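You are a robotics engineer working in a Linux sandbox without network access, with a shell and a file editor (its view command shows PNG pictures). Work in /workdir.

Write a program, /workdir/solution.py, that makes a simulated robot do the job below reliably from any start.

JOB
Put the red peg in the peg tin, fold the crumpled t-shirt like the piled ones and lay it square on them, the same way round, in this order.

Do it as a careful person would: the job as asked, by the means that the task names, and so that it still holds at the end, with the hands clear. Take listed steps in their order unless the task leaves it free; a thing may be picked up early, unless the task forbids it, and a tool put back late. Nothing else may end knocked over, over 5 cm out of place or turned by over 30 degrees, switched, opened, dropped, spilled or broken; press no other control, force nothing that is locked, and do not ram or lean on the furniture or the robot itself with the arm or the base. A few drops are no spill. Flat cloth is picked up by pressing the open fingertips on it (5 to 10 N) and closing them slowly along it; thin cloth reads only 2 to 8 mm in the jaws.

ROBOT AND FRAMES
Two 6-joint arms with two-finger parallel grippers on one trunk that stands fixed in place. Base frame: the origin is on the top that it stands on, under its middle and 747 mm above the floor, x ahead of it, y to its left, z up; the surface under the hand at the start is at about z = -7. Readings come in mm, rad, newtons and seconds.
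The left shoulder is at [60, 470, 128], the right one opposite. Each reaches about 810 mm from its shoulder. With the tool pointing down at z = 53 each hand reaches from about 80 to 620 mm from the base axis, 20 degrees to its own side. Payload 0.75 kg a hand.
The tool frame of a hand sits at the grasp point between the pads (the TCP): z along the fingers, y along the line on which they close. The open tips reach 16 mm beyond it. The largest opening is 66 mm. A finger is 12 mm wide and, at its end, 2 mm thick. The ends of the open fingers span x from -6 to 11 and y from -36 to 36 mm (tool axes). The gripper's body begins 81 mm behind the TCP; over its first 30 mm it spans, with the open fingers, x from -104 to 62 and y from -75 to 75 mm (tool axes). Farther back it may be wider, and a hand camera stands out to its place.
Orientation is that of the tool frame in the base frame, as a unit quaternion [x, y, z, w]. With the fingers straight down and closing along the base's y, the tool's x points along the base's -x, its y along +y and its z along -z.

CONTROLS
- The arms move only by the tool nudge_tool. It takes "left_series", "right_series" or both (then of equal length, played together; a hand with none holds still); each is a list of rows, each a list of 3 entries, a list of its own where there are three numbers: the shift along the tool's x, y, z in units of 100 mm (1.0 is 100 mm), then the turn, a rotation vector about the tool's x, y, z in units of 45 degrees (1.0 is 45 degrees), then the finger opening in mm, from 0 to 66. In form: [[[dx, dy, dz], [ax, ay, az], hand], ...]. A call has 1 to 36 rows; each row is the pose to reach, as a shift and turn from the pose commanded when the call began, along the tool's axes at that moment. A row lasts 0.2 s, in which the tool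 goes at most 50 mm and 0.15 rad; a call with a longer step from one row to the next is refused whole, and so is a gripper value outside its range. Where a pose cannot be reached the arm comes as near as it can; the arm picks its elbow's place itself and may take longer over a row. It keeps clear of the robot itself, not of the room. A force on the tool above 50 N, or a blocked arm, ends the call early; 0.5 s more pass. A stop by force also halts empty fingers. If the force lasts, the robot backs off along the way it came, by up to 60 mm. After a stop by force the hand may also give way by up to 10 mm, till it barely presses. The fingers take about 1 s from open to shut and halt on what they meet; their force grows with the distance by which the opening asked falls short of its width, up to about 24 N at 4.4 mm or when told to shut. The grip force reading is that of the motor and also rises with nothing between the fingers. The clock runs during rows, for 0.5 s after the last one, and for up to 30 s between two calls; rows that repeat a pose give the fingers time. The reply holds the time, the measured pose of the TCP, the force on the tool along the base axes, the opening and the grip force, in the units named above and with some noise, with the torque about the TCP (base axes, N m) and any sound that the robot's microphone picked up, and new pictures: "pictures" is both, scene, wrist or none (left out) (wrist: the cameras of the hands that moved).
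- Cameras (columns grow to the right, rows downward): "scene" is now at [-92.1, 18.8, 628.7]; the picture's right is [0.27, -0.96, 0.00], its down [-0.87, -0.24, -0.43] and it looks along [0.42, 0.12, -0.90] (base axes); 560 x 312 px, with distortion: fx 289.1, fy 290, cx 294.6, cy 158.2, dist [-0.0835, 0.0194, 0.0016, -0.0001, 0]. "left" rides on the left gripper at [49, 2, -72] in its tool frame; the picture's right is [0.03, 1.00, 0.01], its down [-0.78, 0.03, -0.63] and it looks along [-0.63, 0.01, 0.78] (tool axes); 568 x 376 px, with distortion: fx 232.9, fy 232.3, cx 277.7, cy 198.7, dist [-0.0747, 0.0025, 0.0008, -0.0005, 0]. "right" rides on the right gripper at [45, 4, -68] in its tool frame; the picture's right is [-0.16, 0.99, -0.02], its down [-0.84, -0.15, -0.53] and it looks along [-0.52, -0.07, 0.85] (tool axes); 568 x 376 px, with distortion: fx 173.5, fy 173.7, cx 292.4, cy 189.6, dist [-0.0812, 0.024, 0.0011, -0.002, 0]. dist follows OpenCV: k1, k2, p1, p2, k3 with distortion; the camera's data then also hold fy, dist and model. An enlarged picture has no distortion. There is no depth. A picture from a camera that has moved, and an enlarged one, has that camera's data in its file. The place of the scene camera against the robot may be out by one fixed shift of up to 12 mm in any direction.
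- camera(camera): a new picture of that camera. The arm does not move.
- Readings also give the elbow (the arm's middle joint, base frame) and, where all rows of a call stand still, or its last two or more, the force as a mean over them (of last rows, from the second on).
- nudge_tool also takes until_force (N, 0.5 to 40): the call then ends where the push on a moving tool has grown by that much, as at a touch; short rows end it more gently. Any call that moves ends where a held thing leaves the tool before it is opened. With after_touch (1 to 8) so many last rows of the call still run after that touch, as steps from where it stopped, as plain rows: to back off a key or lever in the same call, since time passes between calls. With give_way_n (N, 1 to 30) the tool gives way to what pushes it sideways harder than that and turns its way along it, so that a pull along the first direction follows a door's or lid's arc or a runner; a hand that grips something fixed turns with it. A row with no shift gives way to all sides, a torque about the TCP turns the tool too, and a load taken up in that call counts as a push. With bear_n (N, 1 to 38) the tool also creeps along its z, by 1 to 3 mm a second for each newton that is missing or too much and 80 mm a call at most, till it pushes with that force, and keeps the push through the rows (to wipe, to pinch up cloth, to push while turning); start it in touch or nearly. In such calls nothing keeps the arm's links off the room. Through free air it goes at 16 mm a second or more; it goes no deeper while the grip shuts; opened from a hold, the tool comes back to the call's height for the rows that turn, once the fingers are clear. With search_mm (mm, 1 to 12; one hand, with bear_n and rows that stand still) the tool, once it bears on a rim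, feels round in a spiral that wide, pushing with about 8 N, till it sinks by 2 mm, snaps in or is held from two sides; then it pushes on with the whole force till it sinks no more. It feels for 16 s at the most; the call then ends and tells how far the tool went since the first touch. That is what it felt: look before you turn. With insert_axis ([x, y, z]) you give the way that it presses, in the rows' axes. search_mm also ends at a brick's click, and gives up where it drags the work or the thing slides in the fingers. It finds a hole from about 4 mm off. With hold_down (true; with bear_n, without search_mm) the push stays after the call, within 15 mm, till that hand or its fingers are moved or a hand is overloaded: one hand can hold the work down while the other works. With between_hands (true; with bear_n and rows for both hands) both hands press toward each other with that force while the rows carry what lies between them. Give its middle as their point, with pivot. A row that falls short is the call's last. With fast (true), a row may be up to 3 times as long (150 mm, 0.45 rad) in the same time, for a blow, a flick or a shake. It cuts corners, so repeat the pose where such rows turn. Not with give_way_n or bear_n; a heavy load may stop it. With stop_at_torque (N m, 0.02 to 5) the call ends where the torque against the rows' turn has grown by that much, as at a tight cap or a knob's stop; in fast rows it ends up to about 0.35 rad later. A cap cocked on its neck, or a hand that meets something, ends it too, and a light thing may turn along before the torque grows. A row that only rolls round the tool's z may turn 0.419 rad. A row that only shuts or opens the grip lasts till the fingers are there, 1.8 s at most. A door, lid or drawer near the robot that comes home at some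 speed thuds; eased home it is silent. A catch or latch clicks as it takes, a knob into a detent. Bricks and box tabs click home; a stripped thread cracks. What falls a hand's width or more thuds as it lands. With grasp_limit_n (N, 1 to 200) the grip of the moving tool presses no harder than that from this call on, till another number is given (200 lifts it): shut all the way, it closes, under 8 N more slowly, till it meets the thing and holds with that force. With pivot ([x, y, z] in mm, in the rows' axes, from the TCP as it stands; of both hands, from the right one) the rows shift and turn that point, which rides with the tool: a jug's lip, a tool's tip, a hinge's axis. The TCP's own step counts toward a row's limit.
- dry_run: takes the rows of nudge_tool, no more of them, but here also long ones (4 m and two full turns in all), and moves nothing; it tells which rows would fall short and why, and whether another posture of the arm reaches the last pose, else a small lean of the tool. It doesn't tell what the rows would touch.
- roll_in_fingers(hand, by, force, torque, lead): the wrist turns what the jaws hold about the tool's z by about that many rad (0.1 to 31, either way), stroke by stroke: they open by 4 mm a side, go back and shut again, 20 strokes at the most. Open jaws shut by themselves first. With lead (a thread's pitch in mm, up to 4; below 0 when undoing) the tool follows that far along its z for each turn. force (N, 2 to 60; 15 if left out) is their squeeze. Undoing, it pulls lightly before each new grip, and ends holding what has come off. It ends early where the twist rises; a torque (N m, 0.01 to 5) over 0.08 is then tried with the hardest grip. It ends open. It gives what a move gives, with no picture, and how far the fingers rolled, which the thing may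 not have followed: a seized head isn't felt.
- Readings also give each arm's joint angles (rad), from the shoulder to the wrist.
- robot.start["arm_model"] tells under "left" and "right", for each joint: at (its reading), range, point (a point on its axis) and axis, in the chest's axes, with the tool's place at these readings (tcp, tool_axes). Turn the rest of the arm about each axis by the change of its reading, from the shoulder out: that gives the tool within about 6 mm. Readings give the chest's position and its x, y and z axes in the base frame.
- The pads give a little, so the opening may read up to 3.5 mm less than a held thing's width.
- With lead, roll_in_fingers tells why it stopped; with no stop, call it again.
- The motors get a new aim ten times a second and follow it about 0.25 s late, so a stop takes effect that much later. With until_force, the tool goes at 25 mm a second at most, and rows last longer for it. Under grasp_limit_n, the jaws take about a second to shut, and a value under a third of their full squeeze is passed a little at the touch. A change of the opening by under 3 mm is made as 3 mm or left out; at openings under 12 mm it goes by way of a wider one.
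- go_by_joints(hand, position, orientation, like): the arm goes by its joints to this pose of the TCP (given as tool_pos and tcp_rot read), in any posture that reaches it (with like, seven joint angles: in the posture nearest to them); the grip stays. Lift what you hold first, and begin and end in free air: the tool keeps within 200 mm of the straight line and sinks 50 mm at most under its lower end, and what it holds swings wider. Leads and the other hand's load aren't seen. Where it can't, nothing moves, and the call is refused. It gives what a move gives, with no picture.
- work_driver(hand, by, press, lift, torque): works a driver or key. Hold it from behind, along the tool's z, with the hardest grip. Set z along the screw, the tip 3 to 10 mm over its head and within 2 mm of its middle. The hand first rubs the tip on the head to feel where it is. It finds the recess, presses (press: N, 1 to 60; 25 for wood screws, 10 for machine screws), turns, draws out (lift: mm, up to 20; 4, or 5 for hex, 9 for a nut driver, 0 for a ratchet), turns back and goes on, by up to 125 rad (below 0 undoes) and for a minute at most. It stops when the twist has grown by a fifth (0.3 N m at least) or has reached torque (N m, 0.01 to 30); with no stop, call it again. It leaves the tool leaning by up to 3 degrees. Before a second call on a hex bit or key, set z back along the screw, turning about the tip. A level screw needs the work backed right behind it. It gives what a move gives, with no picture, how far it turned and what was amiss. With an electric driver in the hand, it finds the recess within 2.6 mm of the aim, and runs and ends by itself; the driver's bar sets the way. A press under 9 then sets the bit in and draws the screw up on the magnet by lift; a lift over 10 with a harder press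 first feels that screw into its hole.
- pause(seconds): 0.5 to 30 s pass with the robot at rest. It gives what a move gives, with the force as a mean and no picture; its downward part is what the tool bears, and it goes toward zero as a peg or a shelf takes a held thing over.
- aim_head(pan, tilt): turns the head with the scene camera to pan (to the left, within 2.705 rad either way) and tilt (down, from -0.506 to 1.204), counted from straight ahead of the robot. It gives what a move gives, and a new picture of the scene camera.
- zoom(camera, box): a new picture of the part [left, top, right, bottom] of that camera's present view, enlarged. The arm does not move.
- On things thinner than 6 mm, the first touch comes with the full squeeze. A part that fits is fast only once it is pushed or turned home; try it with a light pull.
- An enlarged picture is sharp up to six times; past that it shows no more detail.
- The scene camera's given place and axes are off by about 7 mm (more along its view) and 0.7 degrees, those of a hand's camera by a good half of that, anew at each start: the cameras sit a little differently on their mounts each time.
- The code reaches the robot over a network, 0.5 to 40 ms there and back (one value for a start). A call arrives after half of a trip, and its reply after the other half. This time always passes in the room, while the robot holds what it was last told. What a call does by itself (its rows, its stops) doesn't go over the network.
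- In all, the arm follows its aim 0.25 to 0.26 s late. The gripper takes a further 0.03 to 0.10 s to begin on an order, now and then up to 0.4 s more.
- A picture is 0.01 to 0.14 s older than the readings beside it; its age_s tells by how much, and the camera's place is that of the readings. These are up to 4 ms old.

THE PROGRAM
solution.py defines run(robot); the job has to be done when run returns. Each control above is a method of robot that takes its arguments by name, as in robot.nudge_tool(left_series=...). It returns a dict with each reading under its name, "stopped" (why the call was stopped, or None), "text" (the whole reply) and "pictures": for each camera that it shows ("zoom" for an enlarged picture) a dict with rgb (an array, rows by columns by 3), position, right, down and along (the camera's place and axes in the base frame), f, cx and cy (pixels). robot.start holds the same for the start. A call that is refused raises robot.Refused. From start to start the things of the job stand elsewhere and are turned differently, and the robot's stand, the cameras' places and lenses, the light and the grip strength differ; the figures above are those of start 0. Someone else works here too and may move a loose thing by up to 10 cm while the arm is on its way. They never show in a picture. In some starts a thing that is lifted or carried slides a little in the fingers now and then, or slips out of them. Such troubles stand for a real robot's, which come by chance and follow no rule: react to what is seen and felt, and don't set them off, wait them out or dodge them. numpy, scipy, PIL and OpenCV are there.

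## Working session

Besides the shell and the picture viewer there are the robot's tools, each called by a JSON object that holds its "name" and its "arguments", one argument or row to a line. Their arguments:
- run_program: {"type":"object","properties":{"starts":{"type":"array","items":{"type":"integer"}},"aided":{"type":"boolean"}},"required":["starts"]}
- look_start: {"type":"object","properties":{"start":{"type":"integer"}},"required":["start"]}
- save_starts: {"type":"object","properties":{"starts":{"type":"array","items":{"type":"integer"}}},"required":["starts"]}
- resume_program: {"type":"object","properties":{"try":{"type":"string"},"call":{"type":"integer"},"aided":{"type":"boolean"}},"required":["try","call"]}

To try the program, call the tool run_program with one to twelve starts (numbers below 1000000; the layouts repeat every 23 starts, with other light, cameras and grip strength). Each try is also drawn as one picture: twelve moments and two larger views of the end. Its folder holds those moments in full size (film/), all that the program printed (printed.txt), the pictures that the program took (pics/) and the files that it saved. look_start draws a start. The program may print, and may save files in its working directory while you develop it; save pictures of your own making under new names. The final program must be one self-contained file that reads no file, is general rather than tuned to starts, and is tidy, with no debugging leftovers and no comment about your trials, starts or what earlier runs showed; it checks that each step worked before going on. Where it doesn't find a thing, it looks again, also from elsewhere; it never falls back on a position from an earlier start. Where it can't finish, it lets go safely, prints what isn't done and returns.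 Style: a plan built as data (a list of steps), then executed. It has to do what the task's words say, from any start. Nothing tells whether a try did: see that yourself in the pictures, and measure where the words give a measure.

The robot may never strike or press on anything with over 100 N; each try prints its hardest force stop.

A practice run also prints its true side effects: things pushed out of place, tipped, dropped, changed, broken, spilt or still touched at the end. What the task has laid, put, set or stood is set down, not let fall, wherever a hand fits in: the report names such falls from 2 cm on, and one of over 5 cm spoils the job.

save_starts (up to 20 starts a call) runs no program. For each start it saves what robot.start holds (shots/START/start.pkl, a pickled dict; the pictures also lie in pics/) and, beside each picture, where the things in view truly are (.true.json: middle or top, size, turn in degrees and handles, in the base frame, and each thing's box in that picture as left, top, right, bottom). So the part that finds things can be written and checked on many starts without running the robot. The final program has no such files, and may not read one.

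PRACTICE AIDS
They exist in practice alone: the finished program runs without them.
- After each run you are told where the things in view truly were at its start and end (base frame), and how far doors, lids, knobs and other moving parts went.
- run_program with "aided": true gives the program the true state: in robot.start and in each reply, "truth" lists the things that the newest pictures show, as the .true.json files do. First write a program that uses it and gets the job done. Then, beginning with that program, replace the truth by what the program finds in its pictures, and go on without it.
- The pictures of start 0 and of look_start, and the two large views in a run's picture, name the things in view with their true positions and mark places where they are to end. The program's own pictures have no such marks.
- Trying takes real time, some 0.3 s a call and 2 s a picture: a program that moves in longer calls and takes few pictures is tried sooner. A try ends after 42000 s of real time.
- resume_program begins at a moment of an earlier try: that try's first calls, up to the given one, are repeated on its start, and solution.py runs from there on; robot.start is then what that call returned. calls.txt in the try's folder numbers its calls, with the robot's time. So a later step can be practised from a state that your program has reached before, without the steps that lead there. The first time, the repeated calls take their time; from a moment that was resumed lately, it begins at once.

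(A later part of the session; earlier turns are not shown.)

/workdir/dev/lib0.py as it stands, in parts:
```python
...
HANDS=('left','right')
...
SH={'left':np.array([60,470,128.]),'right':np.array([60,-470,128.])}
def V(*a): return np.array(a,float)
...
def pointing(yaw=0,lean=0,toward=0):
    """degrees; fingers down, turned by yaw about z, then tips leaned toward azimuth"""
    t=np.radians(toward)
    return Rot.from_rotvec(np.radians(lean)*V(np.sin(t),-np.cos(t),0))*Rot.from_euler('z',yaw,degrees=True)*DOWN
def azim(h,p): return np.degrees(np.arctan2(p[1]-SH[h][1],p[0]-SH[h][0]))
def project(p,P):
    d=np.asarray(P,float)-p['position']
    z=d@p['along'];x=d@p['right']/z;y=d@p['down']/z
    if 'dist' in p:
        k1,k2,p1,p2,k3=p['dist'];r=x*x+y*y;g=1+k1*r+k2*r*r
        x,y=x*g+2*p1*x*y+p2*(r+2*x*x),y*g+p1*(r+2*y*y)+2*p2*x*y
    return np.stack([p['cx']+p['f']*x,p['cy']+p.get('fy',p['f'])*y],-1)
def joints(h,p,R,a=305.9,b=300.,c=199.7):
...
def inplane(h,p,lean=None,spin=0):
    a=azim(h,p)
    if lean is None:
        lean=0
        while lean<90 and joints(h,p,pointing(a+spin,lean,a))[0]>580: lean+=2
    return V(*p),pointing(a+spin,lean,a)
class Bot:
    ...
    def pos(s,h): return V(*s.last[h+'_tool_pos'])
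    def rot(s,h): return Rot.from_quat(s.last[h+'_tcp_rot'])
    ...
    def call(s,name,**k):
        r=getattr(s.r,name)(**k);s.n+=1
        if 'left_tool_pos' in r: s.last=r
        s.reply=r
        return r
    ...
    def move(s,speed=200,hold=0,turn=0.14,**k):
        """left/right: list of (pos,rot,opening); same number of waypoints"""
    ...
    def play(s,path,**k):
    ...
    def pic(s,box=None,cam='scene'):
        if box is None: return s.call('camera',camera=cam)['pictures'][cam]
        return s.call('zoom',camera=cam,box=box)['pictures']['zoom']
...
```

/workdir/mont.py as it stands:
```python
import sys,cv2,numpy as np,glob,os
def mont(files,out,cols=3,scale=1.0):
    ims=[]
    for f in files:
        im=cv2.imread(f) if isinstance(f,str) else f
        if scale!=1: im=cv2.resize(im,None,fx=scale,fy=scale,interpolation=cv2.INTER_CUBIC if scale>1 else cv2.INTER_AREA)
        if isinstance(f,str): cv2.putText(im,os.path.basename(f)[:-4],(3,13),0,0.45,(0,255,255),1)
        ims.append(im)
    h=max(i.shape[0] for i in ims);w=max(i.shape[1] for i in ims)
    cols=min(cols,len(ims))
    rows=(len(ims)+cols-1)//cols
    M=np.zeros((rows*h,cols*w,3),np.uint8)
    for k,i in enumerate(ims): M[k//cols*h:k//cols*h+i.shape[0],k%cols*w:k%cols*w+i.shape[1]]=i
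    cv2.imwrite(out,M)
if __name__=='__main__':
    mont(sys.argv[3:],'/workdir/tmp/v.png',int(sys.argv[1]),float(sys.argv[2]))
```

View /workdir/tmp/v.png

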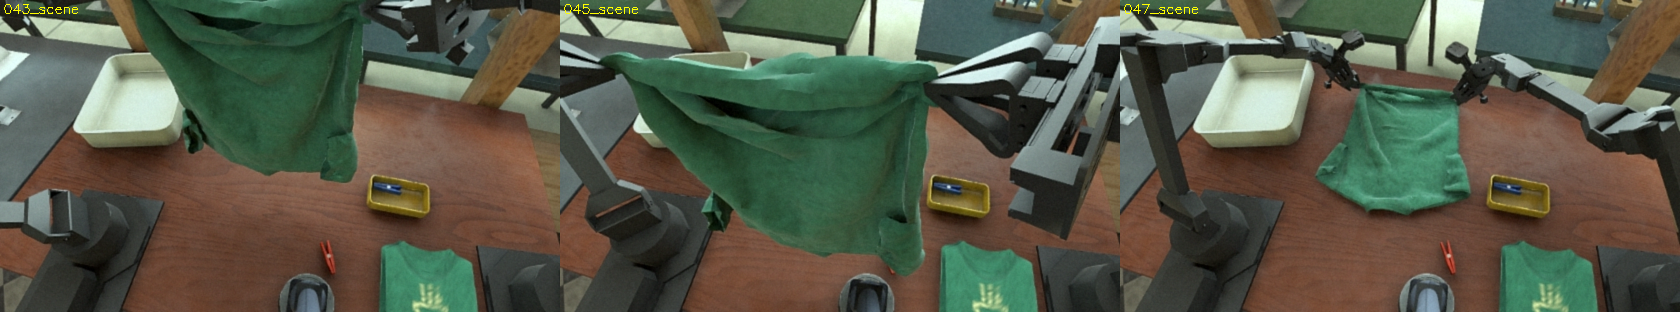

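View /workdir/tmp/v2.png

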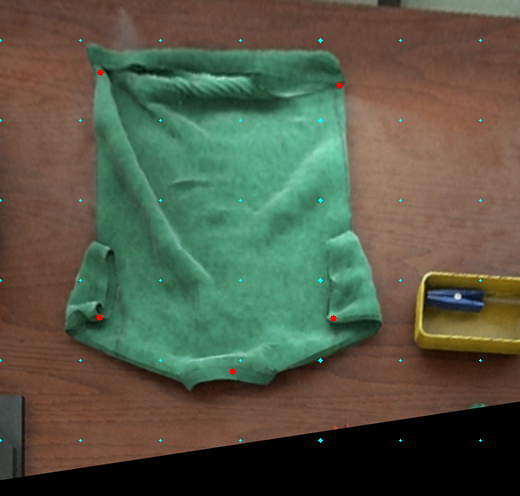

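```bash
cd /workdir; head -12 runs/011_start0/printed.txt | cut -c1-300; tail -12 runs/011_start0/calls.txt
```

```text
#1 t=52.3 real=3 above stop=None
     left [230.7 275.6  34.7] err [7.6 4.7 1.2] [ 0.9 -1.4  0.4] F [1.4, -1.7, 4.3] open 37.0 0.0
     right [235.7 -24.8  39.9] err [ 9.1 -1.4  6.4] [-0.3 -1.5 -0.1] F [0.9, 0.8, 3.6] open 37.2 0.0
     shirt [[220, 275, -4], [223, -27, -5], [504, -113, 2], [503, 301, -6]] [396.0, 107.0, -1.0] 0.67 33.0
   >> ['stops so far: 1, the hardest at 61 N', 'stopped in row 4 (left hand): the force on the tool passed its limit at 61 N (the readings are from after the stop); the commanded pose is now the measured one']
#2 t=53.8 real=15 pressed stop=stopped in row 4 (left hand): the force on the tool passed its limit at 61 N (the readings are from after the stop); the commanded pose is now the measured one
     left [228.1 273.8  10.3] err [0. 0. 0.] [ 0.7 -2.   0.6] F [-0.1, 3.3, 3.8] open 37.2 0.6
     right [233.6 -19.   13.7] err [0. 0. 0.] [ 1.  -2.1 -0.5] F [0.6, 0.2, 0.7] open 34.3 0.7
     shirt [[220, 275, -3], [222, -20, -7], [504, -113, 1], [503, 301, -6]] [396.0, 107.0, -1.0] 0.67 33.0
   >> ['stops so far: 1, the hardest at 61 N']
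#3 t=59.3 real=76 shut stop=None
     left [227.1 273.5  10.2] err [-1.  -0.3 -0.1] [ 0.7 -1.7  0.7] F [-4.6, 3.3, 1.8] open 2.4 23.5
28 52.3 s nudge_tool
29 53.8 s nudge_tool
30 59.3 s nudge_tool
31 62.5 s nudge_tool
32 62.5 s camera
33 63.8 s nudge_tool
34 63.8 s camera
35 67.9 s nudge_tool
36 67.9 s camera
37 69.0 s nudge_tool
38 72.1 s nudge_tool
39 72.1 s zoom
```

```bash
cd /workdir
cat > dev/e4.py <<'E'
def run(robot):
    b=Bot(robot);log=[];shots=[]
    print('wall',time.time())
    p=b.call('aim_head',pan=0.1,tilt=1.08)['pictures']['scene']
    rng=np.random.default_rng(0)
    def rec(h,tag): log.append((h,tag,b.cmd[h][0].copy(),b.cmd[h][1].as_quat(),{k:v for k,v in b.last.items() if k not in('pictures','truth')}))
    def snap(h,tag):
        u,v=project(p,b.pos(h)+16*b.rot(h).apply([0,0,1]))
        try: shots.append((h,tag,b.pos(h),b.rot(h).as_quat(),b.pic([u-48,v-27,u+48,v+27])))
        except robot.Refused as e: print(e)
    b.move(left=inplane('left',(300,520,260),0)+(0,),right=inplane('right',(300,-420,260),0)+(0,))
    pts={'left':[(480,250,0,0,1),(480,250,45,0,1),(480,250,45,90,1),(500,0,30,0,1),(400,130,0,60,1),(400,130,40,0,1),(380,0,20,0,1)],
         'right':[(480,-30,20,0,1),(480,-30,45,0,1),(480,-30,45,-90,1),(450,120,45,0,1),(450,-300,0,-60,1),(450,-300,40,0,1),(380,0,20,0,1)]}
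    for h in HANDS:
        for x,y,lean,spin,touch in pts[h]:
            _,R=inplane(h,(x,y,0),lean,spin);P=V(x,y,0)-16*R.apply([0,0,1])
            b.move(**{h:(P+V(0,0,120),R)});rec(h,'high');snap(h,'high')
            b.move(**{h:(P+V(0,0,18),R)},speed=120);rec(h,'low')
            b.call('pause',seconds=1);rec(h,'rest');snap(h,'low')
            c=b.cmd[h]
            b.play({h:[(*c,0)]*2},bear_n=5);b.cmd[h]=c;rec(h,'touch');snap(h,'touch')
            z=c[1].apply([0,0,1]);b.cmd[h]=(c[0]+z*((b.pos(h)-V(*log[-2][4][h+'_tool_pos']))@z),c[1])
            b.move(**{h:(P+V(0,0,120),R)});rec(h,'up')
        b.move(**{h:inplane(h,(300,520 if h=='left' else -420,260),0)})
    pickle.dump((log,shots,p,robot.start['truth']),open('log.pkl','wb'))
    print('wall',time.time())
E
cat dev/lib0.py dev/e4.py > solution.py
```

```text
(no output)
```

{"name": "run_program", "arguments": {
  "starts": [0,5,7],
  "aided": true
}}

```text
start 0: the program ran to its end; ended at 115 s after 116 calls; force stops 0; side effects: none; picture: runs/012_start0/film.png
truly, at the start (base frame, mm): red peg middle [97.0, -36.0, 1.0], turned 22.0 degrees; peg tin top [259.0, -184.0, -3.0], turned -94.0 degrees; green t-shirt middle [123.0, 217.0, 18.0], its own corners (two of the hem, then the upper outer ends) [[137.0, 205.0, -6.0], [124.0, 270.0, -6.0], [116.0, 312.0, -2.0], [160.0, 126.0, -6.0]], the middle of its top edge [161.0, 325.0, -6.0], 24% lying open; blue peg middle [279.0, -161.0, 5.0], turned -94.0 degrees; peg tin middle [259.0, -184.0, 10.0], turned -94.0 degrees; washing basket middle [462.0, 547.0, 30.0], turned 11.0 degrees; folded green t-shirt middle [36.0, -235.0, 24.0], turned -93.0 degrees; folded green t-shirt middle [47.0, -231.0, 3.0], turned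 -95.0 degrees
truly, at the end (base frame, mm): red peg middle [97.0, -36.0, 1.0], turned 22.0 degrees; peg tin top [259.0, -184.0, -3.0], turned -94.0 degrees; green t-shirt middle [123.0, 217.0, 18.0], its own corners (two of the hem, then the upper outer ends) [[137.0, 205.0, -6.0], [124.0, 270.0, -6.0], [116.0, 312.0, -2.0], [160.0, 126.0, -6.0]], the middle of its top edge [161.0, 325.0, -6.0], 24% lying open; washing basket middle [462.0, 547.0, 30.0], turned 11.0 degrees; peg tin middle [259.0, -184.0, 10.0], turned -94.0 degrees; blue peg middle [279.0, -161.0, 5.0], turned -94.0 degrees; folded green t-shirt middle [36.0, -235.0, 24.0], turned -93.0 degrees; folded green t-shirt middle [47.0, -231.0, 3.0], turned -95.0 degrees
wall 1799067361.8778098
   >> ["right hand out of reach, approached as far as the arm can: row 5 (row 5: the arm can't take that pose from this posture; short by 5.0 mm and 0.0 rad)"]
wall 1799067451.340525

start 5: the program ran to its end; ended at 118 s after 116 calls; force stops 0; side effects: none; picture: runs/012_start5/film.png
truly, at the start (base frame, mm): red peg middle [129.0, -20.0, 0.0], turned 166.0 degrees; peg tin top [283.0, -207.0, -4.0], turned -105.0 degrees; green t-shirt middle [121.0, 207.0, 18.0], its own corners (two of the hem, then the upper outer ends) [[136.0, 195.0, -7.0], [122.0, 260.0, -7.0], [113.0, 301.0, -3.0], [160.0, 116.0, -7.0]], the middle of its top edge [157.0, 316.0, -6.0], 24% lying open; blue peg middle [307.0, -189.0, 4.0], turned -105.0 degrees; peg tin middle [283.0, -207.0, 9.0], turned -105.0 degrees; folded green t-shirt middle [39.0, -248.0, 23.0], turned -84.0 degrees; folded green t-shirt middle [50.0, -242.0, 2.0], turned -86.0 degrees; washing basket middle [364.0,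 581.0, 27.0], turned -55.0 degrees
truly, at the end (base frame, mm): red peg middle [129.0, -20.0, 0.0], turned 166.0 degrees; peg tin top [283.0, -207.0, -4.0], turned -105.0 degrees; green t-shirt middle [121.0, 207.0, 18.0], its own corners (two of the hem, then the upper outer ends) [[136.0, 195.0, -7.0], [122.0, 260.0, -7.0], [113.0, 301.0, -3.0], [160.0, 116.0, -7.0]], the middle of its top edge [157.0, 316.0, -6.0], 24% lying open; washing basket middle [364.0, 581.0, 27.0], turned -55.0 degrees; peg tin middle [283.0, -207.0, 9.0], turned -105.0 degrees; blue peg middle [307.0, -189.0, 4.0], turned -105.0 degrees; folded green t-shirt middle [39.0, -248.0, 23.0], turned -84.0 degrees; folded green t-shirt middle [50.0, -242.0, 2.0], turned -86.0 degrees
wall 1799067368.5800827
   >> ["right hand out of reach, approached as far as the arm can: row 1 (row 1: the arm can't take that pose from this posture; short by 0.0 mm and 0.0 rad)"]
wall 1799067460.3587391

start 7: the program ran to its end; ended at 115 s after 116 calls; force stops 0; side effects: none; picture: runs/012_start7/film.png
truly, at the start (base frame, mm): red peg middle [196.0, 18.0, 5.0], turned -34.0 degrees; peg tin top [268.0, -249.0, 1.0], turned -118.0 degrees; green t-shirt middle [102.0, 216.0, 23.0], its own corners (two of the hem, then the upper outer ends) [[120.0, 216.0, -1.0], [69.0, 259.0, -1.0], [37.0, 286.0, 3.0], [188.0, 169.0, -2.0]], the middle of its top edge [63.0, 325.0, -1.0], 24% lying open; blue peg middle [297.0, -235.0, 9.0], turned -118.0 degrees; peg tin middle [268.0, -249.0, 14.0], turned -118.0 degrees; folded green t-shirt middle [19.0, -199.0, 29.0], turned -93.0 degrees; folded green t-shirt middle [29.0, -195.0, 8.0], turned -96.0 degrees
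truly, at the end (base frame, mm): red peg middle [196.0, 18.0, 5.0], turned -34.0 degrees; peg tin top [268.0, -249.0, 1.0], turned -118.0 degrees; green t-shirt middle [102.0, 216.0, 23.0], its own corners (two of the hem, then the upper outer ends) [[120.0, 216.0, -1.0], [69.0, 259.0, -1.0], [37.0, 286.0, 3.0], [188.0, 169.0, -2.0]], the middle of its top edge [63.0, 325.0, -1.0], 24% lying open; peg tin middle [268.0, -249.0, 14.0], turned -118.0 degrees; blue peg middle [297.0, -235.0, 9.0], turned -118.0 degrees; washing basket middle [483.0, 600.0, 35.0], turned -4.0 degrees; folded green t-shirt middle [19.0, -199.0, 29.0], turned -93.0 degrees; folded green t-shirt middle [29.0, -195.0, 8.0], turned -96.0 degrees
wall 1799067367.8707063
   >> ["left hand out of reach, approached as far as the arm can: row 4 (row 4: the arm can't take that pose from this posture; short by 14.0 mm and 0.0 rad)"]
   >> ["right hand out of reach, approached as far as the arm can: row 5 (row 5: the arm can't take that pose from this posture; short by 8.0 mm and 0.0 rad)"]
wall 1799067457.3937545
```

```bash
cd /workdir; cat > tmp/a.py <<'E'
import sys; sys.path[:0]=['dev','.']
from lib0 import *
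import mont
def q(h,p,R,a=305.9,b=300.,c=199.7):
    z=R.apply([0,0,1]);w=V(*p)-c*z-SH[h]
    r=np.hypot(w[0],w[1]);d=np.linalg.norm(w)
    return np.array([np.arctan2(w[1],w[0]),np.arctan2(w[2],r)+np.arccos((a*a+d*d-b*b)/(2*a*d)),np.arccos((a*a+b*b-d*d)/(2*a*b)),*joints(h,p,R)[1:]])
for s in [0,5,7]:
    log,shots,p,tr=pickle.load(open(f'runs/012_start{s}/log.pkl','rb'))
    print(s,[t['foot_top_z'] for t in tr if t['name']=='red peg'])
    t0=0;T=[]
    for i,(h,tag,cp,cq,r) in enumerate(log):
        P=V(*r[h+'_tool_pos']);R=Rot.from_quat(r[h+'_tcp_rot'])
        if s==0 and i<15: print(h,tag,round(r['t']-t0,1),P-cp,1000*(q(h,P,R)-q(h,cp,Rot.from_quat(cq))),r[h+'_contact_force'])
        if tag=='touch': T.append((round(float((P+16*R.apply([0,0,1]))[2]),1),round(r['t']-t0,1),r[h+'_contact_force'][2]))
        t0=r['t']
    print(T)
    if s==0:
        ims=[]
        for h,tag,P,Q,pic in shots:
            if tag!='touch': continue
            im=pic['rgb'][:,:,::-1].copy();u=project(pic,P+16*Rot.from_quat(Q).apply([0,0,1]))
            cv2.circle(im,tuple(u.astype(int)),3,(0,255,255),-1);ims.append(im[:,120:440])
        mont.mont(ims,'tmp/v.png',7,0.7)
E
python3 tmp/a.py
```

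```text
0 [[-7.0, 9.0]]
left high 5.7 [-0.5  4.9 -0.6] [ 10.6   8.7 -15.9  -4.4  -6.2   5.1] [-10.7, 5.5, -2.5]
left low 1.5 [3.2 0.5 4.6] [ 7.5  3.4 10.9 -9.1  6.1  7. ] [1.6, 0.0, 3.1]
left rest 1.5 [3.4 0.4 4.3] [ 7.3  3.5  9.6 -8.6  3.   6.7] [1.8, -0.2, 3.7]
left touch 0.9 [ 3.1  0.8 -1.7] [  7.2  -5.    2.5  -7.  -10.2   5.9] [-0.2, 1.4, 2.4]
left up 1.2 [ -1.    1.7 -12.8] [  5.  -20.9  -9.8  -6.6  -3.5   4.2] [0.7, 0.6, -4.1]
left high 1.7 [ 0.9  0.6 -4. ] [  5.5 -11.3   6.7 -32.8  10.3  28.8] [7.4, -5.3, -1.8]
left low 1.6 [ 1.9 -3.   6.2] [ -2.5   9.2   8.6  33.5   6.8 -35.6] [0.8, -2.1, 3.9]
left rest 1.5 [ 1.7 -2.9  5.9] [-3.6  9.   7.8  6.9  6.2 -9.1] [1.0, -2.4, 4.3]
left touch 0.9 [ 1.4 -2.4  2.3] [ -2.    0.6   7.7  29.9   3.8 -31.8] [-2.2, 0.5, 3.1]
left up 1.1 [ -3.1  -0.5 -10.4] [ -1.4 -14.9 -11.2 -26.8  -6.5  22.7] [-1.0, -1.8, -6.0]
left high 3.0 [-3.5 -0.5 -8. ] [ -2.7 -10.4  -4.6 -17.4  10.2  23.9] [-1.1, 1.0, -6.3]
left low 1.5 [ 2.  -2.3  7.4] [-2.6 13.4 11.2 -4.4 18.1 -4. ] [1.6, -1.8, 3.6]
left rest 1.5 [ 1.9 -2.4  6.4] [ -1.3  10.8  10.5  37.2  14.9 -37.9] [1.6, -2.2, 4.3]
left touch 0.9 [ 1.1 -2.3  2.8] [ -1.6   3.    9.4  44.8  12.  -46.8] [-3.6, 0.3, 3.5]
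left up 1.1 [-6.3  0.7 -8.5] [ -2.   -2.3 -16.9 -29.2   5.7  22.4] [-1.4, -0.6, -5.2]
[(16.3, 0.9, 2.4), (20.3, 0.9, 3.1), (20.8, 0.9, 3.5), (17.4, 1.0, 2.3), (21.0, 1.0, 3.1), (22.0, 0.9, 2.8), (20.6, 0.9, 2.2), (17.8, 0.9, 2.4), (19.7, 0.9, 3.3), (20.2, 0.9, 2.3), (18.8, 0.9, 0.7), (24.2, 0.9, 3.7), (31.4, 0.9, 3.0), (12.0, 0.9, 2.1)]
5 [[-8.0, 9.0]]
[(17.7, 0.9, 3.2), (20.5, 0.9, 3.8), (21.6, 1.0, 3.8), (13.8, 1.0, 1.8), (22.0, 1.0, 3.8), (22.7, 1.0, 2.5), (19.4, 0.9, 3.0), (16.1, 0.9, 2.3), (16.3, 1.0, 3.0), (16.3, 1.0, 3.2), (14.6, 1.0, 1.3), (19.0, 0.9, 4.1), (25.1, 0.8, 3.8), (21.5, 1.0, 3.4)]
7 [[-2.0, 13.0]]
[(16.9, 0.9, 3.9), (51.3, 0.9, 3.7), (16.5, 0.9, 3.3), (9.7, 0.9, 0.9), (15.6, 0.9, 3.7), (18.6, 1.0, 3.8), (12.2, 0.9, 1.9), (19.4, 0.9, 3.6), (19.0, 0.9, 2.0), (18.4, 0.9, 2.8), (17.4, 0.9, 1.2), (21.0, 0.9, 3.2), (29.9, 0.9, 2.7), (13.2, 0.9, 3.5)]
```

View /workdir/tmp/v.png

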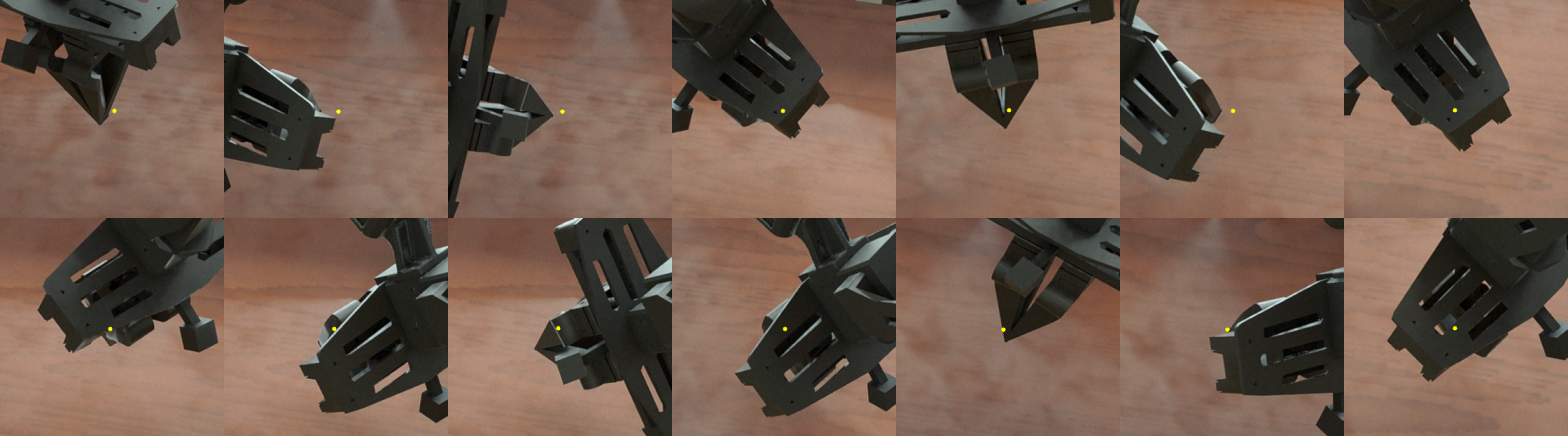

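```bash
cd /workdir; cat > dev/e4.py <<'E'
def run(robot):
    b=Bot(robot);h='left';T=[0]
    def rec(tag):
        r=b.last;print(tag,round(r['t']-T[0],1),b.pos(h),b.pos(h)-b.cmd[h][0],r[h+'_contact_force'],r[h+'_opening'],r[h+'_finger_force']);T[0]=r['t']
    P,R=inplane(h,(430,100,150),15)
    b.move(left=(P,R,30),right=inplane('right',(300,-420,260),0));rec('start')
    for d in [-50,-5,5,5,5,5,20,-5,-5,-5,-5]:
        P=P+V(0,0,d);b.move(left=(P,));rec(f'z{d}')
    for d in [30,5,-5,-5,-5,-5,-30,5,5,5]:
        P=P+V(d,0,0);b.move(left=(P,));rec(f'x{d}')
    b.move(left=((430,100,30),));rec('hover')
    b.move(left=((430,100,-10),),speed=25,until_force=4);rec('until')
    b.move(left=(None,None,0));rec('shut')
    b.move(left=((430,100,80),None,30));rec('up')
    b.move(left=((430,100,20),));rec('hover')
    c=b.cmd[h];b.play({h:[(*c,30)]*10},bear_n=6);rec('bear')
    b.move(left=(None,None,0));rec('shut')
    b.move(left=((430,100,80),None,30));rec('up')
    b.move(left=((430,100,20),));rec('hover')
    c=b.cmd[h];b.play({h:[(*c,30)]*8+[(*c,0)]},bear_n=6);rec('bear+shut')
    b.move(left=((430,100,80),None,30));rec('up')
    b.move(left=((430,100,20),));rec('hover')
    try:
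        c=b.cmd[h];b.play({h:[(*c,30)]*8+[(*c,0)]},bear_n=6,insert_axis=R.inv().apply([0,0,-1]).tolist());rec('bear axis')
    except robot.Refused as e: print(e)
    b.move(left=((430,100,80),None,30));rec('up')
    b.move(left=((430,100,30),));rec('hover')
    b.move(left=((430,100,-10),),speed=12,until_force=4);rec('until slow')
    b.move(left=((430,100,80),None,30));rec('up')
    b.move(left=((430,100,30),));rec('hover')
E
cat dev/lib0.py dev/e4.py > solution.py
```

```text
(no output)
```

{"name": "run_program", "arguments": {
  "starts": [0],
  "aided": true
}}

```text
start 0: the program ran to its end; ended at 43 s after 40 calls; force stops 0; side effects: none; picture: runs/013_start0/film.png
truly, at the start (base frame, mm): red peg middle [97.0, -36.0, 1.0], turned 22.0 degrees; peg tin top [259.0, -184.0, -3.0], turned -94.0 degrees; green t-shirt middle [123.0, 217.0, 18.0], its own corners (two of the hem, then the upper outer ends) [[137.0, 205.0, -6.0], [124.0, 270.0, -6.0], [116.0, 312.0, -2.0], [160.0, 126.0, -6.0]], the middle of its top edge [161.0, 325.0, -6.0], 24% lying open; blue peg middle [279.0, -161.0, 5.0], turned -94.0 degrees; peg tin middle [259.0, -184.0, 10.0], turned -94.0 degrees; washing basket middle [462.0, 547.0, 30.0], turned 11.0 degrees; folded green t-shirt middle [36.0, -235.0, 24.0], turned -93.0 degrees; folded green t-shirt middle [47.0, -231.0, 3.0], turned -95.0 degrees
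truly, at the end (base frame, mm): red peg middle [97.0, -36.0, 1.0], turned 22.0 degrees; peg tin top [259.0, -184.0, -3.0], turned -94.0 degrees; green t-shirt middle [123.0, 217.0, 18.0], its own corners (two of the hem, then the upper outer ends) [[137.0, 205.0, -6.0], [124.0, 270.0, -6.0], [116.0, 312.0, -2.0], [160.0, 126.0, -6.0]], the middle of its top edge [161.0, 325.0, -6.0], 24% lying open; blue peg middle [279.0, -161.0, 5.0], turned -94.0 degrees; peg tin middle [259.0, -184.0, 10.0], turned -94.0 degrees; folded green t-shirt middle [36.0, -235.0, 24.0], turned -93.0 degrees; folded green t-shirt middle [47.0, -231.0, 3.0], turned -95.0 degrees
0.0
z-5 0.7 [433.  100.8 117. ] [ 3.   0.8 -3. ] [7.1, -8.3, 1.6] 30.2 0.0
z-5 0.7 [433.1 100.5 114.1] [ 3.1  0.5 -0.9] [5.8, -5.1, 1.9] 30.2 0.0
x30 0.7 [457.4 100.4 114.5] [-2.6  0.4 -0.5] [-9.9, 8.8, -2.4] 30.2 0.0
x5 0.7 [462.3  98.4 114.4] [-2.7 -1.6 -0.6] [-11.0, 8.1, -1.7] 30.2 0.1
x-5 0.7 [461.8  98.8 111.7] [ 1.8 -1.2 -3.3] [8.2, -6.7, 2.3] 30.2 0.0
x-5 0.7 [458.7 100.7 105.2] [ 3.7  0.7 -9.8] [12.2, -8.7, 0.2] 30.2 0.1
x-5 0.7 [453.4 100.5 105.3] [ 3.4  0.5 -9.7] [11.3, -9.5, 1.1] 30.2 0.1
x-5 0.7 [448.4 100.8 105.9] [ 3.4  0.8 -9.1] [11.0, -9.6, -0.3] 30.2 0.0
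x-30 0.8 [417.5 100.1 107.9] [ 2.5  0.1 -7.1] [9.8, -9.4, 0.2] 30.2 0.0
x5 0.7 [416.6 100.9 107.4] [-3.4  0.9 -7.6] [-3.4, 3.1, -3.2] 30.2 0.1
x5 0.7 [421.  100.7 112.8] [-4.   0.7 -2.2] [-7.0, 5.7, -2.8] 30.2 0.1
x5 0.7 [426.9 100.5 114.7] [-3.1  0.5 -0.3] [-9.2, 8.2, -1.9] 30.2 0.0
hover 1.1 [432.4  95.9  36.7] [ 2.4 -4.1  6.7] [0.1, -1.5, 3.4] 30.2 0.1
   >> ["stopped in row 8 (left hand): the force on the tool changed by as much as was asked; the commanded pose now lies on the row's line, as far along as the tool got"]
until 2.0 [431.5  96.5   9.9] [0. 0. 0.] [-2.2, 1.9, 3.3] 30.5 0.2
shut 1.1 [432.7  96.6  10.1] [1.2 0.1 0.2] [0.8, -1.3, 0.8] 0.0 16.9
up 0.9 [426.  102.1  68.6] [ -4.    2.1 -11.4] [0.4, -0.6, -5.2] 30.0 0.1
hover 1.0 [430.3  98.2  26.1] [ 0.3 -1.8  6.1] [0.7, -1.4, 4.0] 30.0 0.1
bear 2.5 [431.1  97.3  10. ] [0. 0. 0.] [-8.3, 6.5, 8.6] 30.0 0.1
shut 1.1 [440.4 106.3   9.4] [ 9.3  9.  -0.6] [-5.7, 9.0, 7.4] 0.0 18.6
up 1.4 [428.8 105.   60.8] [ -1.2   5.  -19.2] [-0.3, 0.1, -5.7] 30.0 0.0
hover 0.9 [434.5  99.3  20.7] [ 4.5 -0.7  0.7] [2.0, -0.7, 3.0] 30.0 0.0
bear+shut 2.7 [443.1 105.2   9.5] [0. 0. 0.] [-3.4, 7.3, 5.2] 0.0 19.2
up 1.0 [420.   96.8  60.4] [-10.   -3.2 -19.6] [0.5, 0.6, -6.9] 30.0 0.1
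hover 1.0 [425.8  90.2  19.4] [-4.2 -9.8 -0.6] [2.4, -1.4, 2.7] 30.0 0.0
bear axis 2.7 [433.4  97.    9.5] [0. 0. 0.] [-0.2, 4.3, 5.3] 0.0 19.1
up 0.9 [416.1  97.7  60.4] [-13.9  -2.3 -19.6] [0.5, 0.0, -4.8] 30.2 0.1
hover 0.9 [421.1  92.4  27.9] [-8.9 -7.6 -2.1] [1.1, -1.2, 3.0] 30.2 0.0
   >> ["stopped in row 11 (left hand): the force on the tool changed by as much as was asked; the commanded pose now lies on the row's line, as far along as the tool got"]
until slow 2.6 [422.   91.    9.9] [0. 0. 0.] [0.2, 0.4, 1.6] 30.5 0.1
up 0.9 [426.2 102.2  68.1] [ -3.8   2.2 -11.9] [-1.2, -1.0, -5.1] 30.2 0.0
hover 0.9 [431.7  97.3  37.8] [ 1.7 -2.7  7.8] [1.2, -2.1, 3.0] 30.2 0.0
```

```bash
cd /workdir
cat > dev/e4.py <<'E'
def run(robot):
    b=Bot(robot);shots=[];T=[]
    t0=time.time()
    p=b.call('aim_head',pan=0.1,tilt=1.08)['pictures']['scene']
    def snap(h,tag):
        u,v=project(p,b.pos(h)+16*b.rot(h).apply([0,0,1]))
        try: shots.append((h,tag,b.pos(h),b.rot(h).as_quat(),b.last[h+'_joint angles'],b.pic([u-48,v-27,u+48,v+27])))
        except robot.Refused as e: print(e)
    b.move(left=inplane('left',(300,560,260),0)+(0,),right=inplane('right',(300,-520,260),0)+(0,))
    views=[b.pic()]+[b.pic([u,v,u+240,v+134]) for u in (70,260) for v in (0,90,178)]
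    pts={'left':[(520,250,0,0,1),(520,250,25,60,1),(520,0,35,30,1),(420,130,0,0,1),(420,130,25,-20,1),(380,0,20,0,1),(230,-20,0,0,2),(200,-150,35,0,2)],
         'right':[(520,-30,30,0,1),(520,30,45,-30,1),(430,120,45,-20,1),(480,-300,0,0,1),(380,0,20,0,1),(230,-20,0,0,2),(230,-20,25,20,2),(200,-150,0,0,2)]}
    import io,contextlib
    for h in HANDS:
        for x,y,lean,spin,touch in pts[h]:
            R=pointing(np.degrees(np.arctan2(y,x+92))+spin,lean,azim(h,(x,y)));P=V(x,y,0)-16*R.apply([0,0,1])
            b.move(**{h:(P+V(0,0,150),R)});snap(h,'high')
            b.move(**{h:(P+V(0,0,15 if touch==1 else 60),R)});snap(h,'low')
            if touch==1:
                c=b.cmd[h]
                with contextlib.redirect_stdout(io.StringIO()): b.move(**{h:(P+V(0,0,-35),R)},speed=25,until_force=4)
                b.cmd[h]=(V(*c[0][:2],b.pos(h)[2]),c[1]);snap(h,'touch')
                T.append(round(float((b.pos(h)+16*b.rot(h).apply([0,0,1]))[2]),1))
            b.move(**{h:(P+V(0,0,150),R)})
        b.move(**{h:inplane(h,(300,560 if h=='left' else -520,260),0)})
    pickle.dump((shots,views,robot.start['truth']),open('log.pkl','wb'))
    print(T,'wall',round(t0%1000),round(time.time()-t0))
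E
cat dev/lib0.py dev/e4.py > solution.py
```

```text
(no output)
```

{"name": "run_program", "arguments": {
  "starts": [0,5,6,7,8,12,19,20],
  "aided": true
}}

```text
start 0: the program ran to its end; ended at 104 s after 113 calls; force stops 0; side effects: none; picture: runs/014_start0/film.png
truly, at the start (base frame, mm): red peg middle [97.0, -36.0, 1.0], turned 22.0 degrees; peg tin top [259.0, -184.0, -3.0], turned -94.0 degrees; green t-shirt middle [123.0, 217.0, 18.0], its own corners (two of the hem, then the upper outer ends) [[137.0, 205.0, -6.0], [124.0, 270.0, -6.0], [116.0, 312.0, -2.0], [160.0, 126.0, -6.0]], the middle of its top edge [161.0, 325.0, -6.0], 24% lying open; blue peg middle [279.0, -161.0, 5.0], turned -94.0 degrees; peg tin middle [259.0, -184.0, 10.0], turned -94.0 degrees; washing basket middle [462.0, 547.0, 30.0], turned 11.0 degrees; folded green t-shirt middle [36.0, -235.0, 24.0], turned -93.0 degrees; folded green t-shirt middle [47.0, -231.0, 3.0], turned -95.0 degrees
truly, at the end (base frame, mm): red peg middle [97.0, -36.0, 1.0], turned 22.0 degrees; peg tin top [259.0, -184.0, -3.0], turned -94.0 degrees; green t-shirt middle [123.0, 217.0, 18.0], its own corners (two of the hem, then the upper outer ends) [[137.0, 205.0, -6.0], [124.0, 270.0, -6.0], [116.0, 312.0, -2.0], [160.0, 126.0, -6.0]], the middle of its top edge [161.0, 325.0, -6.0], 24% lying open; washing basket middle [462.0, 547.0, 30.0], turned 11.0 degrees; peg tin middle [259.0, -184.0, 10.0], turned -94.0 degrees; blue peg middle [279.0, -161.0, 5.0], turned -94.0 degrees; folded green t-shirt middle [36.0, -235.0, 24.0], turned -93.0 degrees
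[-7.9, -7.8, -8.0, -8.2, -5.3, -6.7, -1.7, -2.3, -1.3, -5.8, -2.8] wall 584 107

start 5: the program ran to its end; ended at 107 s after 113 calls; force stops 0; side effects: none; picture: runs/014_start5/film.png
truly, at the start (base frame, mm): red peg middle [129.0, -20.0, 0.0], turned 166.0 degrees; peg tin top [283.0, -207.0, -4.0], turned -105.0 degrees; green t-shirt middle [121.0, 207.0, 18.0], its own corners (two of the hem, then the upper outer ends) [[136.0, 195.0, -7.0], [122.0, 260.0, -7.0], [113.0, 301.0, -3.0], [160.0, 116.0, -7.0]], the middle of its top edge [157.0, 316.0, -6.0], 24% lying open; blue peg middle [307.0, -189.0, 4.0], turned -105.0 degrees; peg tin middle [283.0, -207.0, 9.0], turned -105.0 degrees; folded green t-shirt middle [39.0, -248.0, 23.0], turned -84.0 degrees; folded green t-shirt middle [50.0, -242.0, 2.0], turned -86.0 degrees; washing basket middle [364.0, 581.0, 27.0], turned -55.0 degrees
truly, at the end (base frame, mm): red peg middle [129.0, -20.0, 0.0], turned 166.0 degrees; peg tin top [283.0, -207.0, -4.0], turned -105.0 degrees; green t-shirt middle [121.0, 207.0, 18.0], its own corners (two of the hem, then the upper outer ends) [[136.0, 195.0, -7.0], [122.0, 260.0, -7.0], [113.0, 301.0, -3.0], [160.0, 116.0, -7.0]], the middle of its top edge [157.0, 316.0, -6.0], 24% lying open; washing basket middle [364.0, 581.0, 27.0], turned -55.0 degrees; peg tin middle [283.0, -207.0, 9.0], turned -105.0 degrees; blue peg middle [307.0, -189.0, 4.0], turned -105.0 degrees; folded green t-shirt middle [39.0, -248.0, 23.0], turned -84.0 degrees; folded green t-shirt middle [50.0, -242.0, 2.0], turned -86.0 degrees
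-2.8060025306842817 is not a number from 0 to 312
-2.803240701654474 is not a number from 0 to 312
[-8.5, -11.9, -13.0, -9.1, -9.4, -10.5, -1.9, -2.3, -0.7, -7.6, -3.6] wall 584 109

start 6: the program ran to its end; ended at 104 s after 113 calls; force stops 0; side effects: none; picture: runs/014_start6/film.png
truly, at the start (base frame, mm): red peg middle [101.0, 33.0, 4.0], turned -149.0 degrees; peg tin top [231.0, -192.0, 1.0], turned -62.0 degrees; green t-shirt middle [137.0, 202.0, 22.0], its own corners (two of the hem, then the upper outer ends) [[155.0, 204.0, -2.0], [99.0, 240.0, -2.0], [63.0, 262.0, 2.0], [229.0, 167.0, -2.0]], the middle of its top edge [84.0, 304.0, -2.0], 24% lying open; washing basket middle [375.0, 583.0, 32.0], turned 6.0 degrees; peg tin middle [231.0, -192.0, 15.0], turned -62.0 degrees; blue peg middle [235.0, -159.0, 9.0], turned -62.0 degrees
truly, at the end (base frame, mm): red peg middle [101.0, 33.0, 4.0], turned -149.0 degrees; peg tin top [231.0, -192.0, 1.0], turned -62.0 degrees; green t-shirt middle [137.0, 202.0, 22.0], its own corners (two of the hem, then the upper outer ends) [[155.0, 204.0, -2.0], [99.0, 240.0, -2.0], [63.0, 262.0, 2.0], [229.0, 167.0, -2.0]], the middle of its top edge [84.0, 304.0, -2.0], 24% lying open; washing basket middle [375.0, 583.0, 32.0], turned 6.0 degrees; peg tin middle [231.0, -192.0, 15.0], turned -62.0 degrees; blue peg middle [235.0, -159.0, 9.0], turned -62.0 degrees
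[-3.4, -2.6, -2.6, -4.2, -0.3, -2.7, 2.2, 1.7, 3.7, -2.1, 1.9] wall 612 101

start 7: the program ran to its end; ended at 102 s after 113 calls; force stops 0; side effects: none; picture: runs/014_start7/film.png
truly, at the start (base frame, mm): red peg middle [196.0, 18.0, 5.0], turned -34.0 degrees; peg tin top [268.0, -249.0, 1.0], turned -118.0 degrees; green t-shirt middle [102.0, 216.0, 23.0], its own corners (two of the hem, then the upper outer ends) [[120.0, 216.0, -1.0], [69.0, 259.0, -1.0], [37.0, 286.0, 3.0], [188.0, 169.0, -2.0]], the middle of its top edge [63.0, 325.0, -1.0], 24% lying open; blue peg middle [297.0, -235.0, 9.0], turned -118.0 degrees; peg tin middle [268.0, -249.0, 14.0], turned -118.0 degrees; folded green t-shirt middle [19.0, -199.0, 29.0], turned -93.0 degrees; folded green t-shirt middle [29.0, -195.0, 8.0], turned -96.0 degrees
truly, at the end (base frame, mm): red peg middle [196.0, 18.0, 5.0], turned -34.0 degrees; peg tin top [268.0, -249.0, 1.0], turned -118.0 degrees; green t-shirt middle [102.0, 216.0, 23.0], its own corners (two of the hem, then the upper outer ends) [[120.0, 216.0, -1.0], [69.0, 259.0, -1.0], [37.0, 286.0, 3.0], [188.0, 169.0, -2.0]], the middle of its top edge [63.0, 325.0, -1.0], 24% lying open; washing basket middle [483.0, 600.0, 35.0], turned -4.0 degrees; peg tin middle [268.0, -249.0, 14.0], turned -118.0 degrees; blue peg middle [297.0, -235.0, 9.0], turned -118.0 degrees
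[-2.9, -1.7, -1.1, -3.0, 0.9, -0.8, -0.9, -2.4, -1.4, -3.2, -2.0] wall 602 102

start 8: the program ran to its end; ended at 106 s after 113 calls; force stops 0; side effects: none; picture: runs/014_start8/film.png
truly, at the start (base frame, mm): red peg middle [147.0, -29.0, 1.0], turned -46.0 degrees; peg tin top [306.0, -216.0, -3.0], turned -92.0 degrees; green t-shirt middle [196.0, 206.0, 19.0], its own corners (two of the hem, then the upper outer ends) [[213.0, 198.0, -5.0], [183.0, 258.0, -5.0], [164.0, 295.0, -1.0], [257.0, 128.0, -6.0]], the middle of its top edge [203.0, 321.0, -5.0], 24% lying open; blue peg middle [326.0, -192.0, 5.0], turned -92.0 degrees; peg tin middle [306.0, -216.0, 10.0], turned -92.0 degrees; folded green t-shirt middle [67.0, -242.0, 25.0], turned -87.0 degrees; folded green t-shirt middle [80.0, -236.0, 3.0], turned -90.0 degrees
truly, at the end (base frame, mm): red peg middle [147.0, -29.0, 1.0], turned -46.0 degrees; peg tin top [306.0, -216.0, -3.0], turned -92.0 degrees; green t-shirt middle [196.0, 206.0, 19.0], its own corners (two of the hem, then the upper outer ends) [[213.0, 198.0, -5.0], [183.0, 258.0, -5.0], [164.0, 295.0, -1.0], [257.0, 128.0, -6.0]], the middle of its top edge [203.0, 321.0, -5.0], 24% lying open; washing basket middle [438.0, 610.0, 31.0], turned 1.0 degrees; peg tin middle [306.0, -216.0, 10.0], turned -92.0 degrees; blue peg middle [326.0, -192.0, 5.0], turned -92.0 degrees; folded green t-shirt middle [67.0, -242.0, 25.0], turned -87.0 degrees; folded green t-shirt middle [80.0, -236.0, 3.0], turned -90.0 degrees
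[-6.5, -3.9, -2.8, -6.9, -1.6, -3.8, -1.6, 12.3, -0.6, -6.4, -2.8] wall 593 106

start 12: the program ran to its end; ended at 104 s after 113 calls; force stops 0; side effects: none; picture: runs/014_start12/film.png
truly, at the start (base frame, mm): red peg middle [110.0, 3.0, 6.0], turned 65.0 degrees; peg tin top [325.0, -128.0, 3.0], turned -77.0 degrees; green t-shirt middle [135.0, 174.0, 24.0], its own corners (two of the hem, then the upper outer ends) [[151.0, 166.0, 0.0], [125.0, 227.0, 0.0], [108.0, 265.0, 4.0], [191.0, 93.0, 0.0]], the middle of its top edge [149.0, 288.0, 0.0], 24% lying open; blue peg middle [339.0, -97.0, 10.0], turned -77.0 degrees; peg tin middle [325.0, -128.0, 15.0], turned -77.0 degrees; folded green t-shirt middle [32.0, -235.0, 30.0], turned -97.0 degrees; folded green t-shirt middle [42.0, -234.0, 9.0], turned -100.0 degrees; washing basket middle [495.0, 568.0, 34.0], turned 11.0 degrees
truly, at the end (base frame, mm): red peg middle [110.0, 3.0, 6.0], turned 65.0 degrees; peg tin top [325.0, -128.0, 3.0], turned -77.0 degrees; green t-shirt middle [135.0, 174.0, 24.0], its own corners (two of the hem, then the upper outer ends) [[151.0, 166.0, 0.0], [125.0, 227.0, 0.0], [108.0, 265.0, 4.0], [191.0, 93.0, 0.0]], the middle of its top edge [149.0, 288.0, 0.0], 24% lying open; washing basket middle [495.0, 568.0, 34.0], turned 11.0 degrees; folded green t-shirt middle [32.0, -235.0, 30.0], turned -97.0 degrees; folded green t-shirt middle [42.0, -234.0, 9.0], turned -100.0 degrees
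[-0.5, -1.9, -0.3, 0.5, 1.6, 8.9, 1.7, 15.6, 1.2, -1.0, 0.1] wall 595 105

start 19: the program ran to its end; ended at 103 s after 113 calls; force stops 0; side effects: none; picture: runs/014_start19/film.png
truly, at the start (base frame, mm): red peg middle [251.0, -32.0, 2.0], turned 99.0 degrees; peg tin top [304.0, -222.0, -2.0], turned -101.0 degrees; green t-shirt middle [50.0, 159.0, 19.0], its own corners (two of the hem, then the upper outer ends) [[69.0, 156.0, -5.0], [24.0, 206.0, -5.0], [-5.0, 236.0, -1.0], [130.0, 101.0, -6.0]], the middle of its top edge [26.0, 272.0, -5.0], 24% lying open; blue peg middle [328.0, -200.0, 6.0], turned -101.0 degrees; peg tin middle [304.0, -222.0, 12.0], turned -101.0 degrees; folded green t-shirt middle [0.0, -231.0, 25.0], turned -86.0 degrees; folded green t-shirt middle [10.0, -226.0, 4.0], turned -89.0 degrees
truly, at the end (base frame, mm): red peg middle [251.0, -32.0, 2.0], turned 99.0 degrees; peg tin top [304.0, -222.0, -2.0], turned -101.0 degrees; green t-shirt middle [50.0, 159.0, 19.0], its own corners (two of the hem, then the upper outer ends) [[69.0, 156.0, -5.0], [24.0, 206.0, -5.0], [-5.0, 236.0, -1.0], [130.0, 101.0, -6.0]], the middle of its top edge [26.0, 272.0, -5.0], 24% lying open; washing basket middle [348.0, 521.0, 29.0], turned -3.0 degrees; peg tin middle [304.0, -222.0, 12.0], turned -101.0 degrees; blue peg middle [328.0, -200.0, 6.0], turned -101.0 degrees
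[-5.2, -7.0, -5.5, -4.9, -3.5, -3.9, -1.8, -2.1, 13.9, -6.1, -4.0] wall 597 104

start 20: the program ran to its end; ended at 103 s after 113 calls; force stops 0; side effects: none; picture: runs/014_start20/film.png
truly, at the start (base frame, mm): red peg middle [101.0, 24.0, 4.0], turned 43.0 degrees; peg tin top [317.0, -199.0, -1.0], turned -94.0 degrees; green t-shirt middle [182.0, 183.0, 21.0], its own corners (two of the hem, then the upper outer ends) [[197.0, 171.0, -4.0], [183.0, 236.0, -4.0], [174.0, 277.0, 0.0], [222.0, 92.0, -4.0]], the middle of its top edge [218.0, 292.0, -3.0], 24% lying open; blue peg middle [338.0, -175.0, 8.0], turned -94.0 degrees; peg tin middle [317.0, -199.0, 13.0], turned -94.0 degrees; folded green t-shirt middle [39.0, -232.0, 26.0], turned -95.0 degrees; folded green t-shirt middle [50.0, -229.0, 5.0], turned -98.0 degrees
truly, at the end (base frame, mm): red peg middle [101.0, 24.0, 4.0], turned 43.0 degrees; peg tin top [317.0, -199.0, -1.0], turned -94.0 degrees; green t-shirt middle [182.0, 183.0, 21.0], its own corners (two of the hem, then the upper outer ends) [[197.0, 171.0, -4.0], [183.0, 236.0, -4.0], [174.0, 277.0, 0.0], [222.0, 92.0, -4.0]], the middle of its top edge [218.0, 292.0, -3.0], 24% lying open; washing basket middle [562.0, 509.0, 29.0], turned -6.0 degrees; peg tin middle [317.0, -199.0, 13.0], turned -94.0 degrees; blue peg middle [338.0, -175.0, 8.0], turned -94.0 degrees; folded green t-shirt middle [39.0, -232.0, 26.0], turned -95.0 degrees; folded green t-shirt middle [50.0, -229.0, 5.0], turned -98.0 degrees
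[-4.4, -5.8, -5.2, -4.4, -3.0, 0.4, -3.2, -5.0, -4.1, -5.4, -4.2] wall 598 103
```

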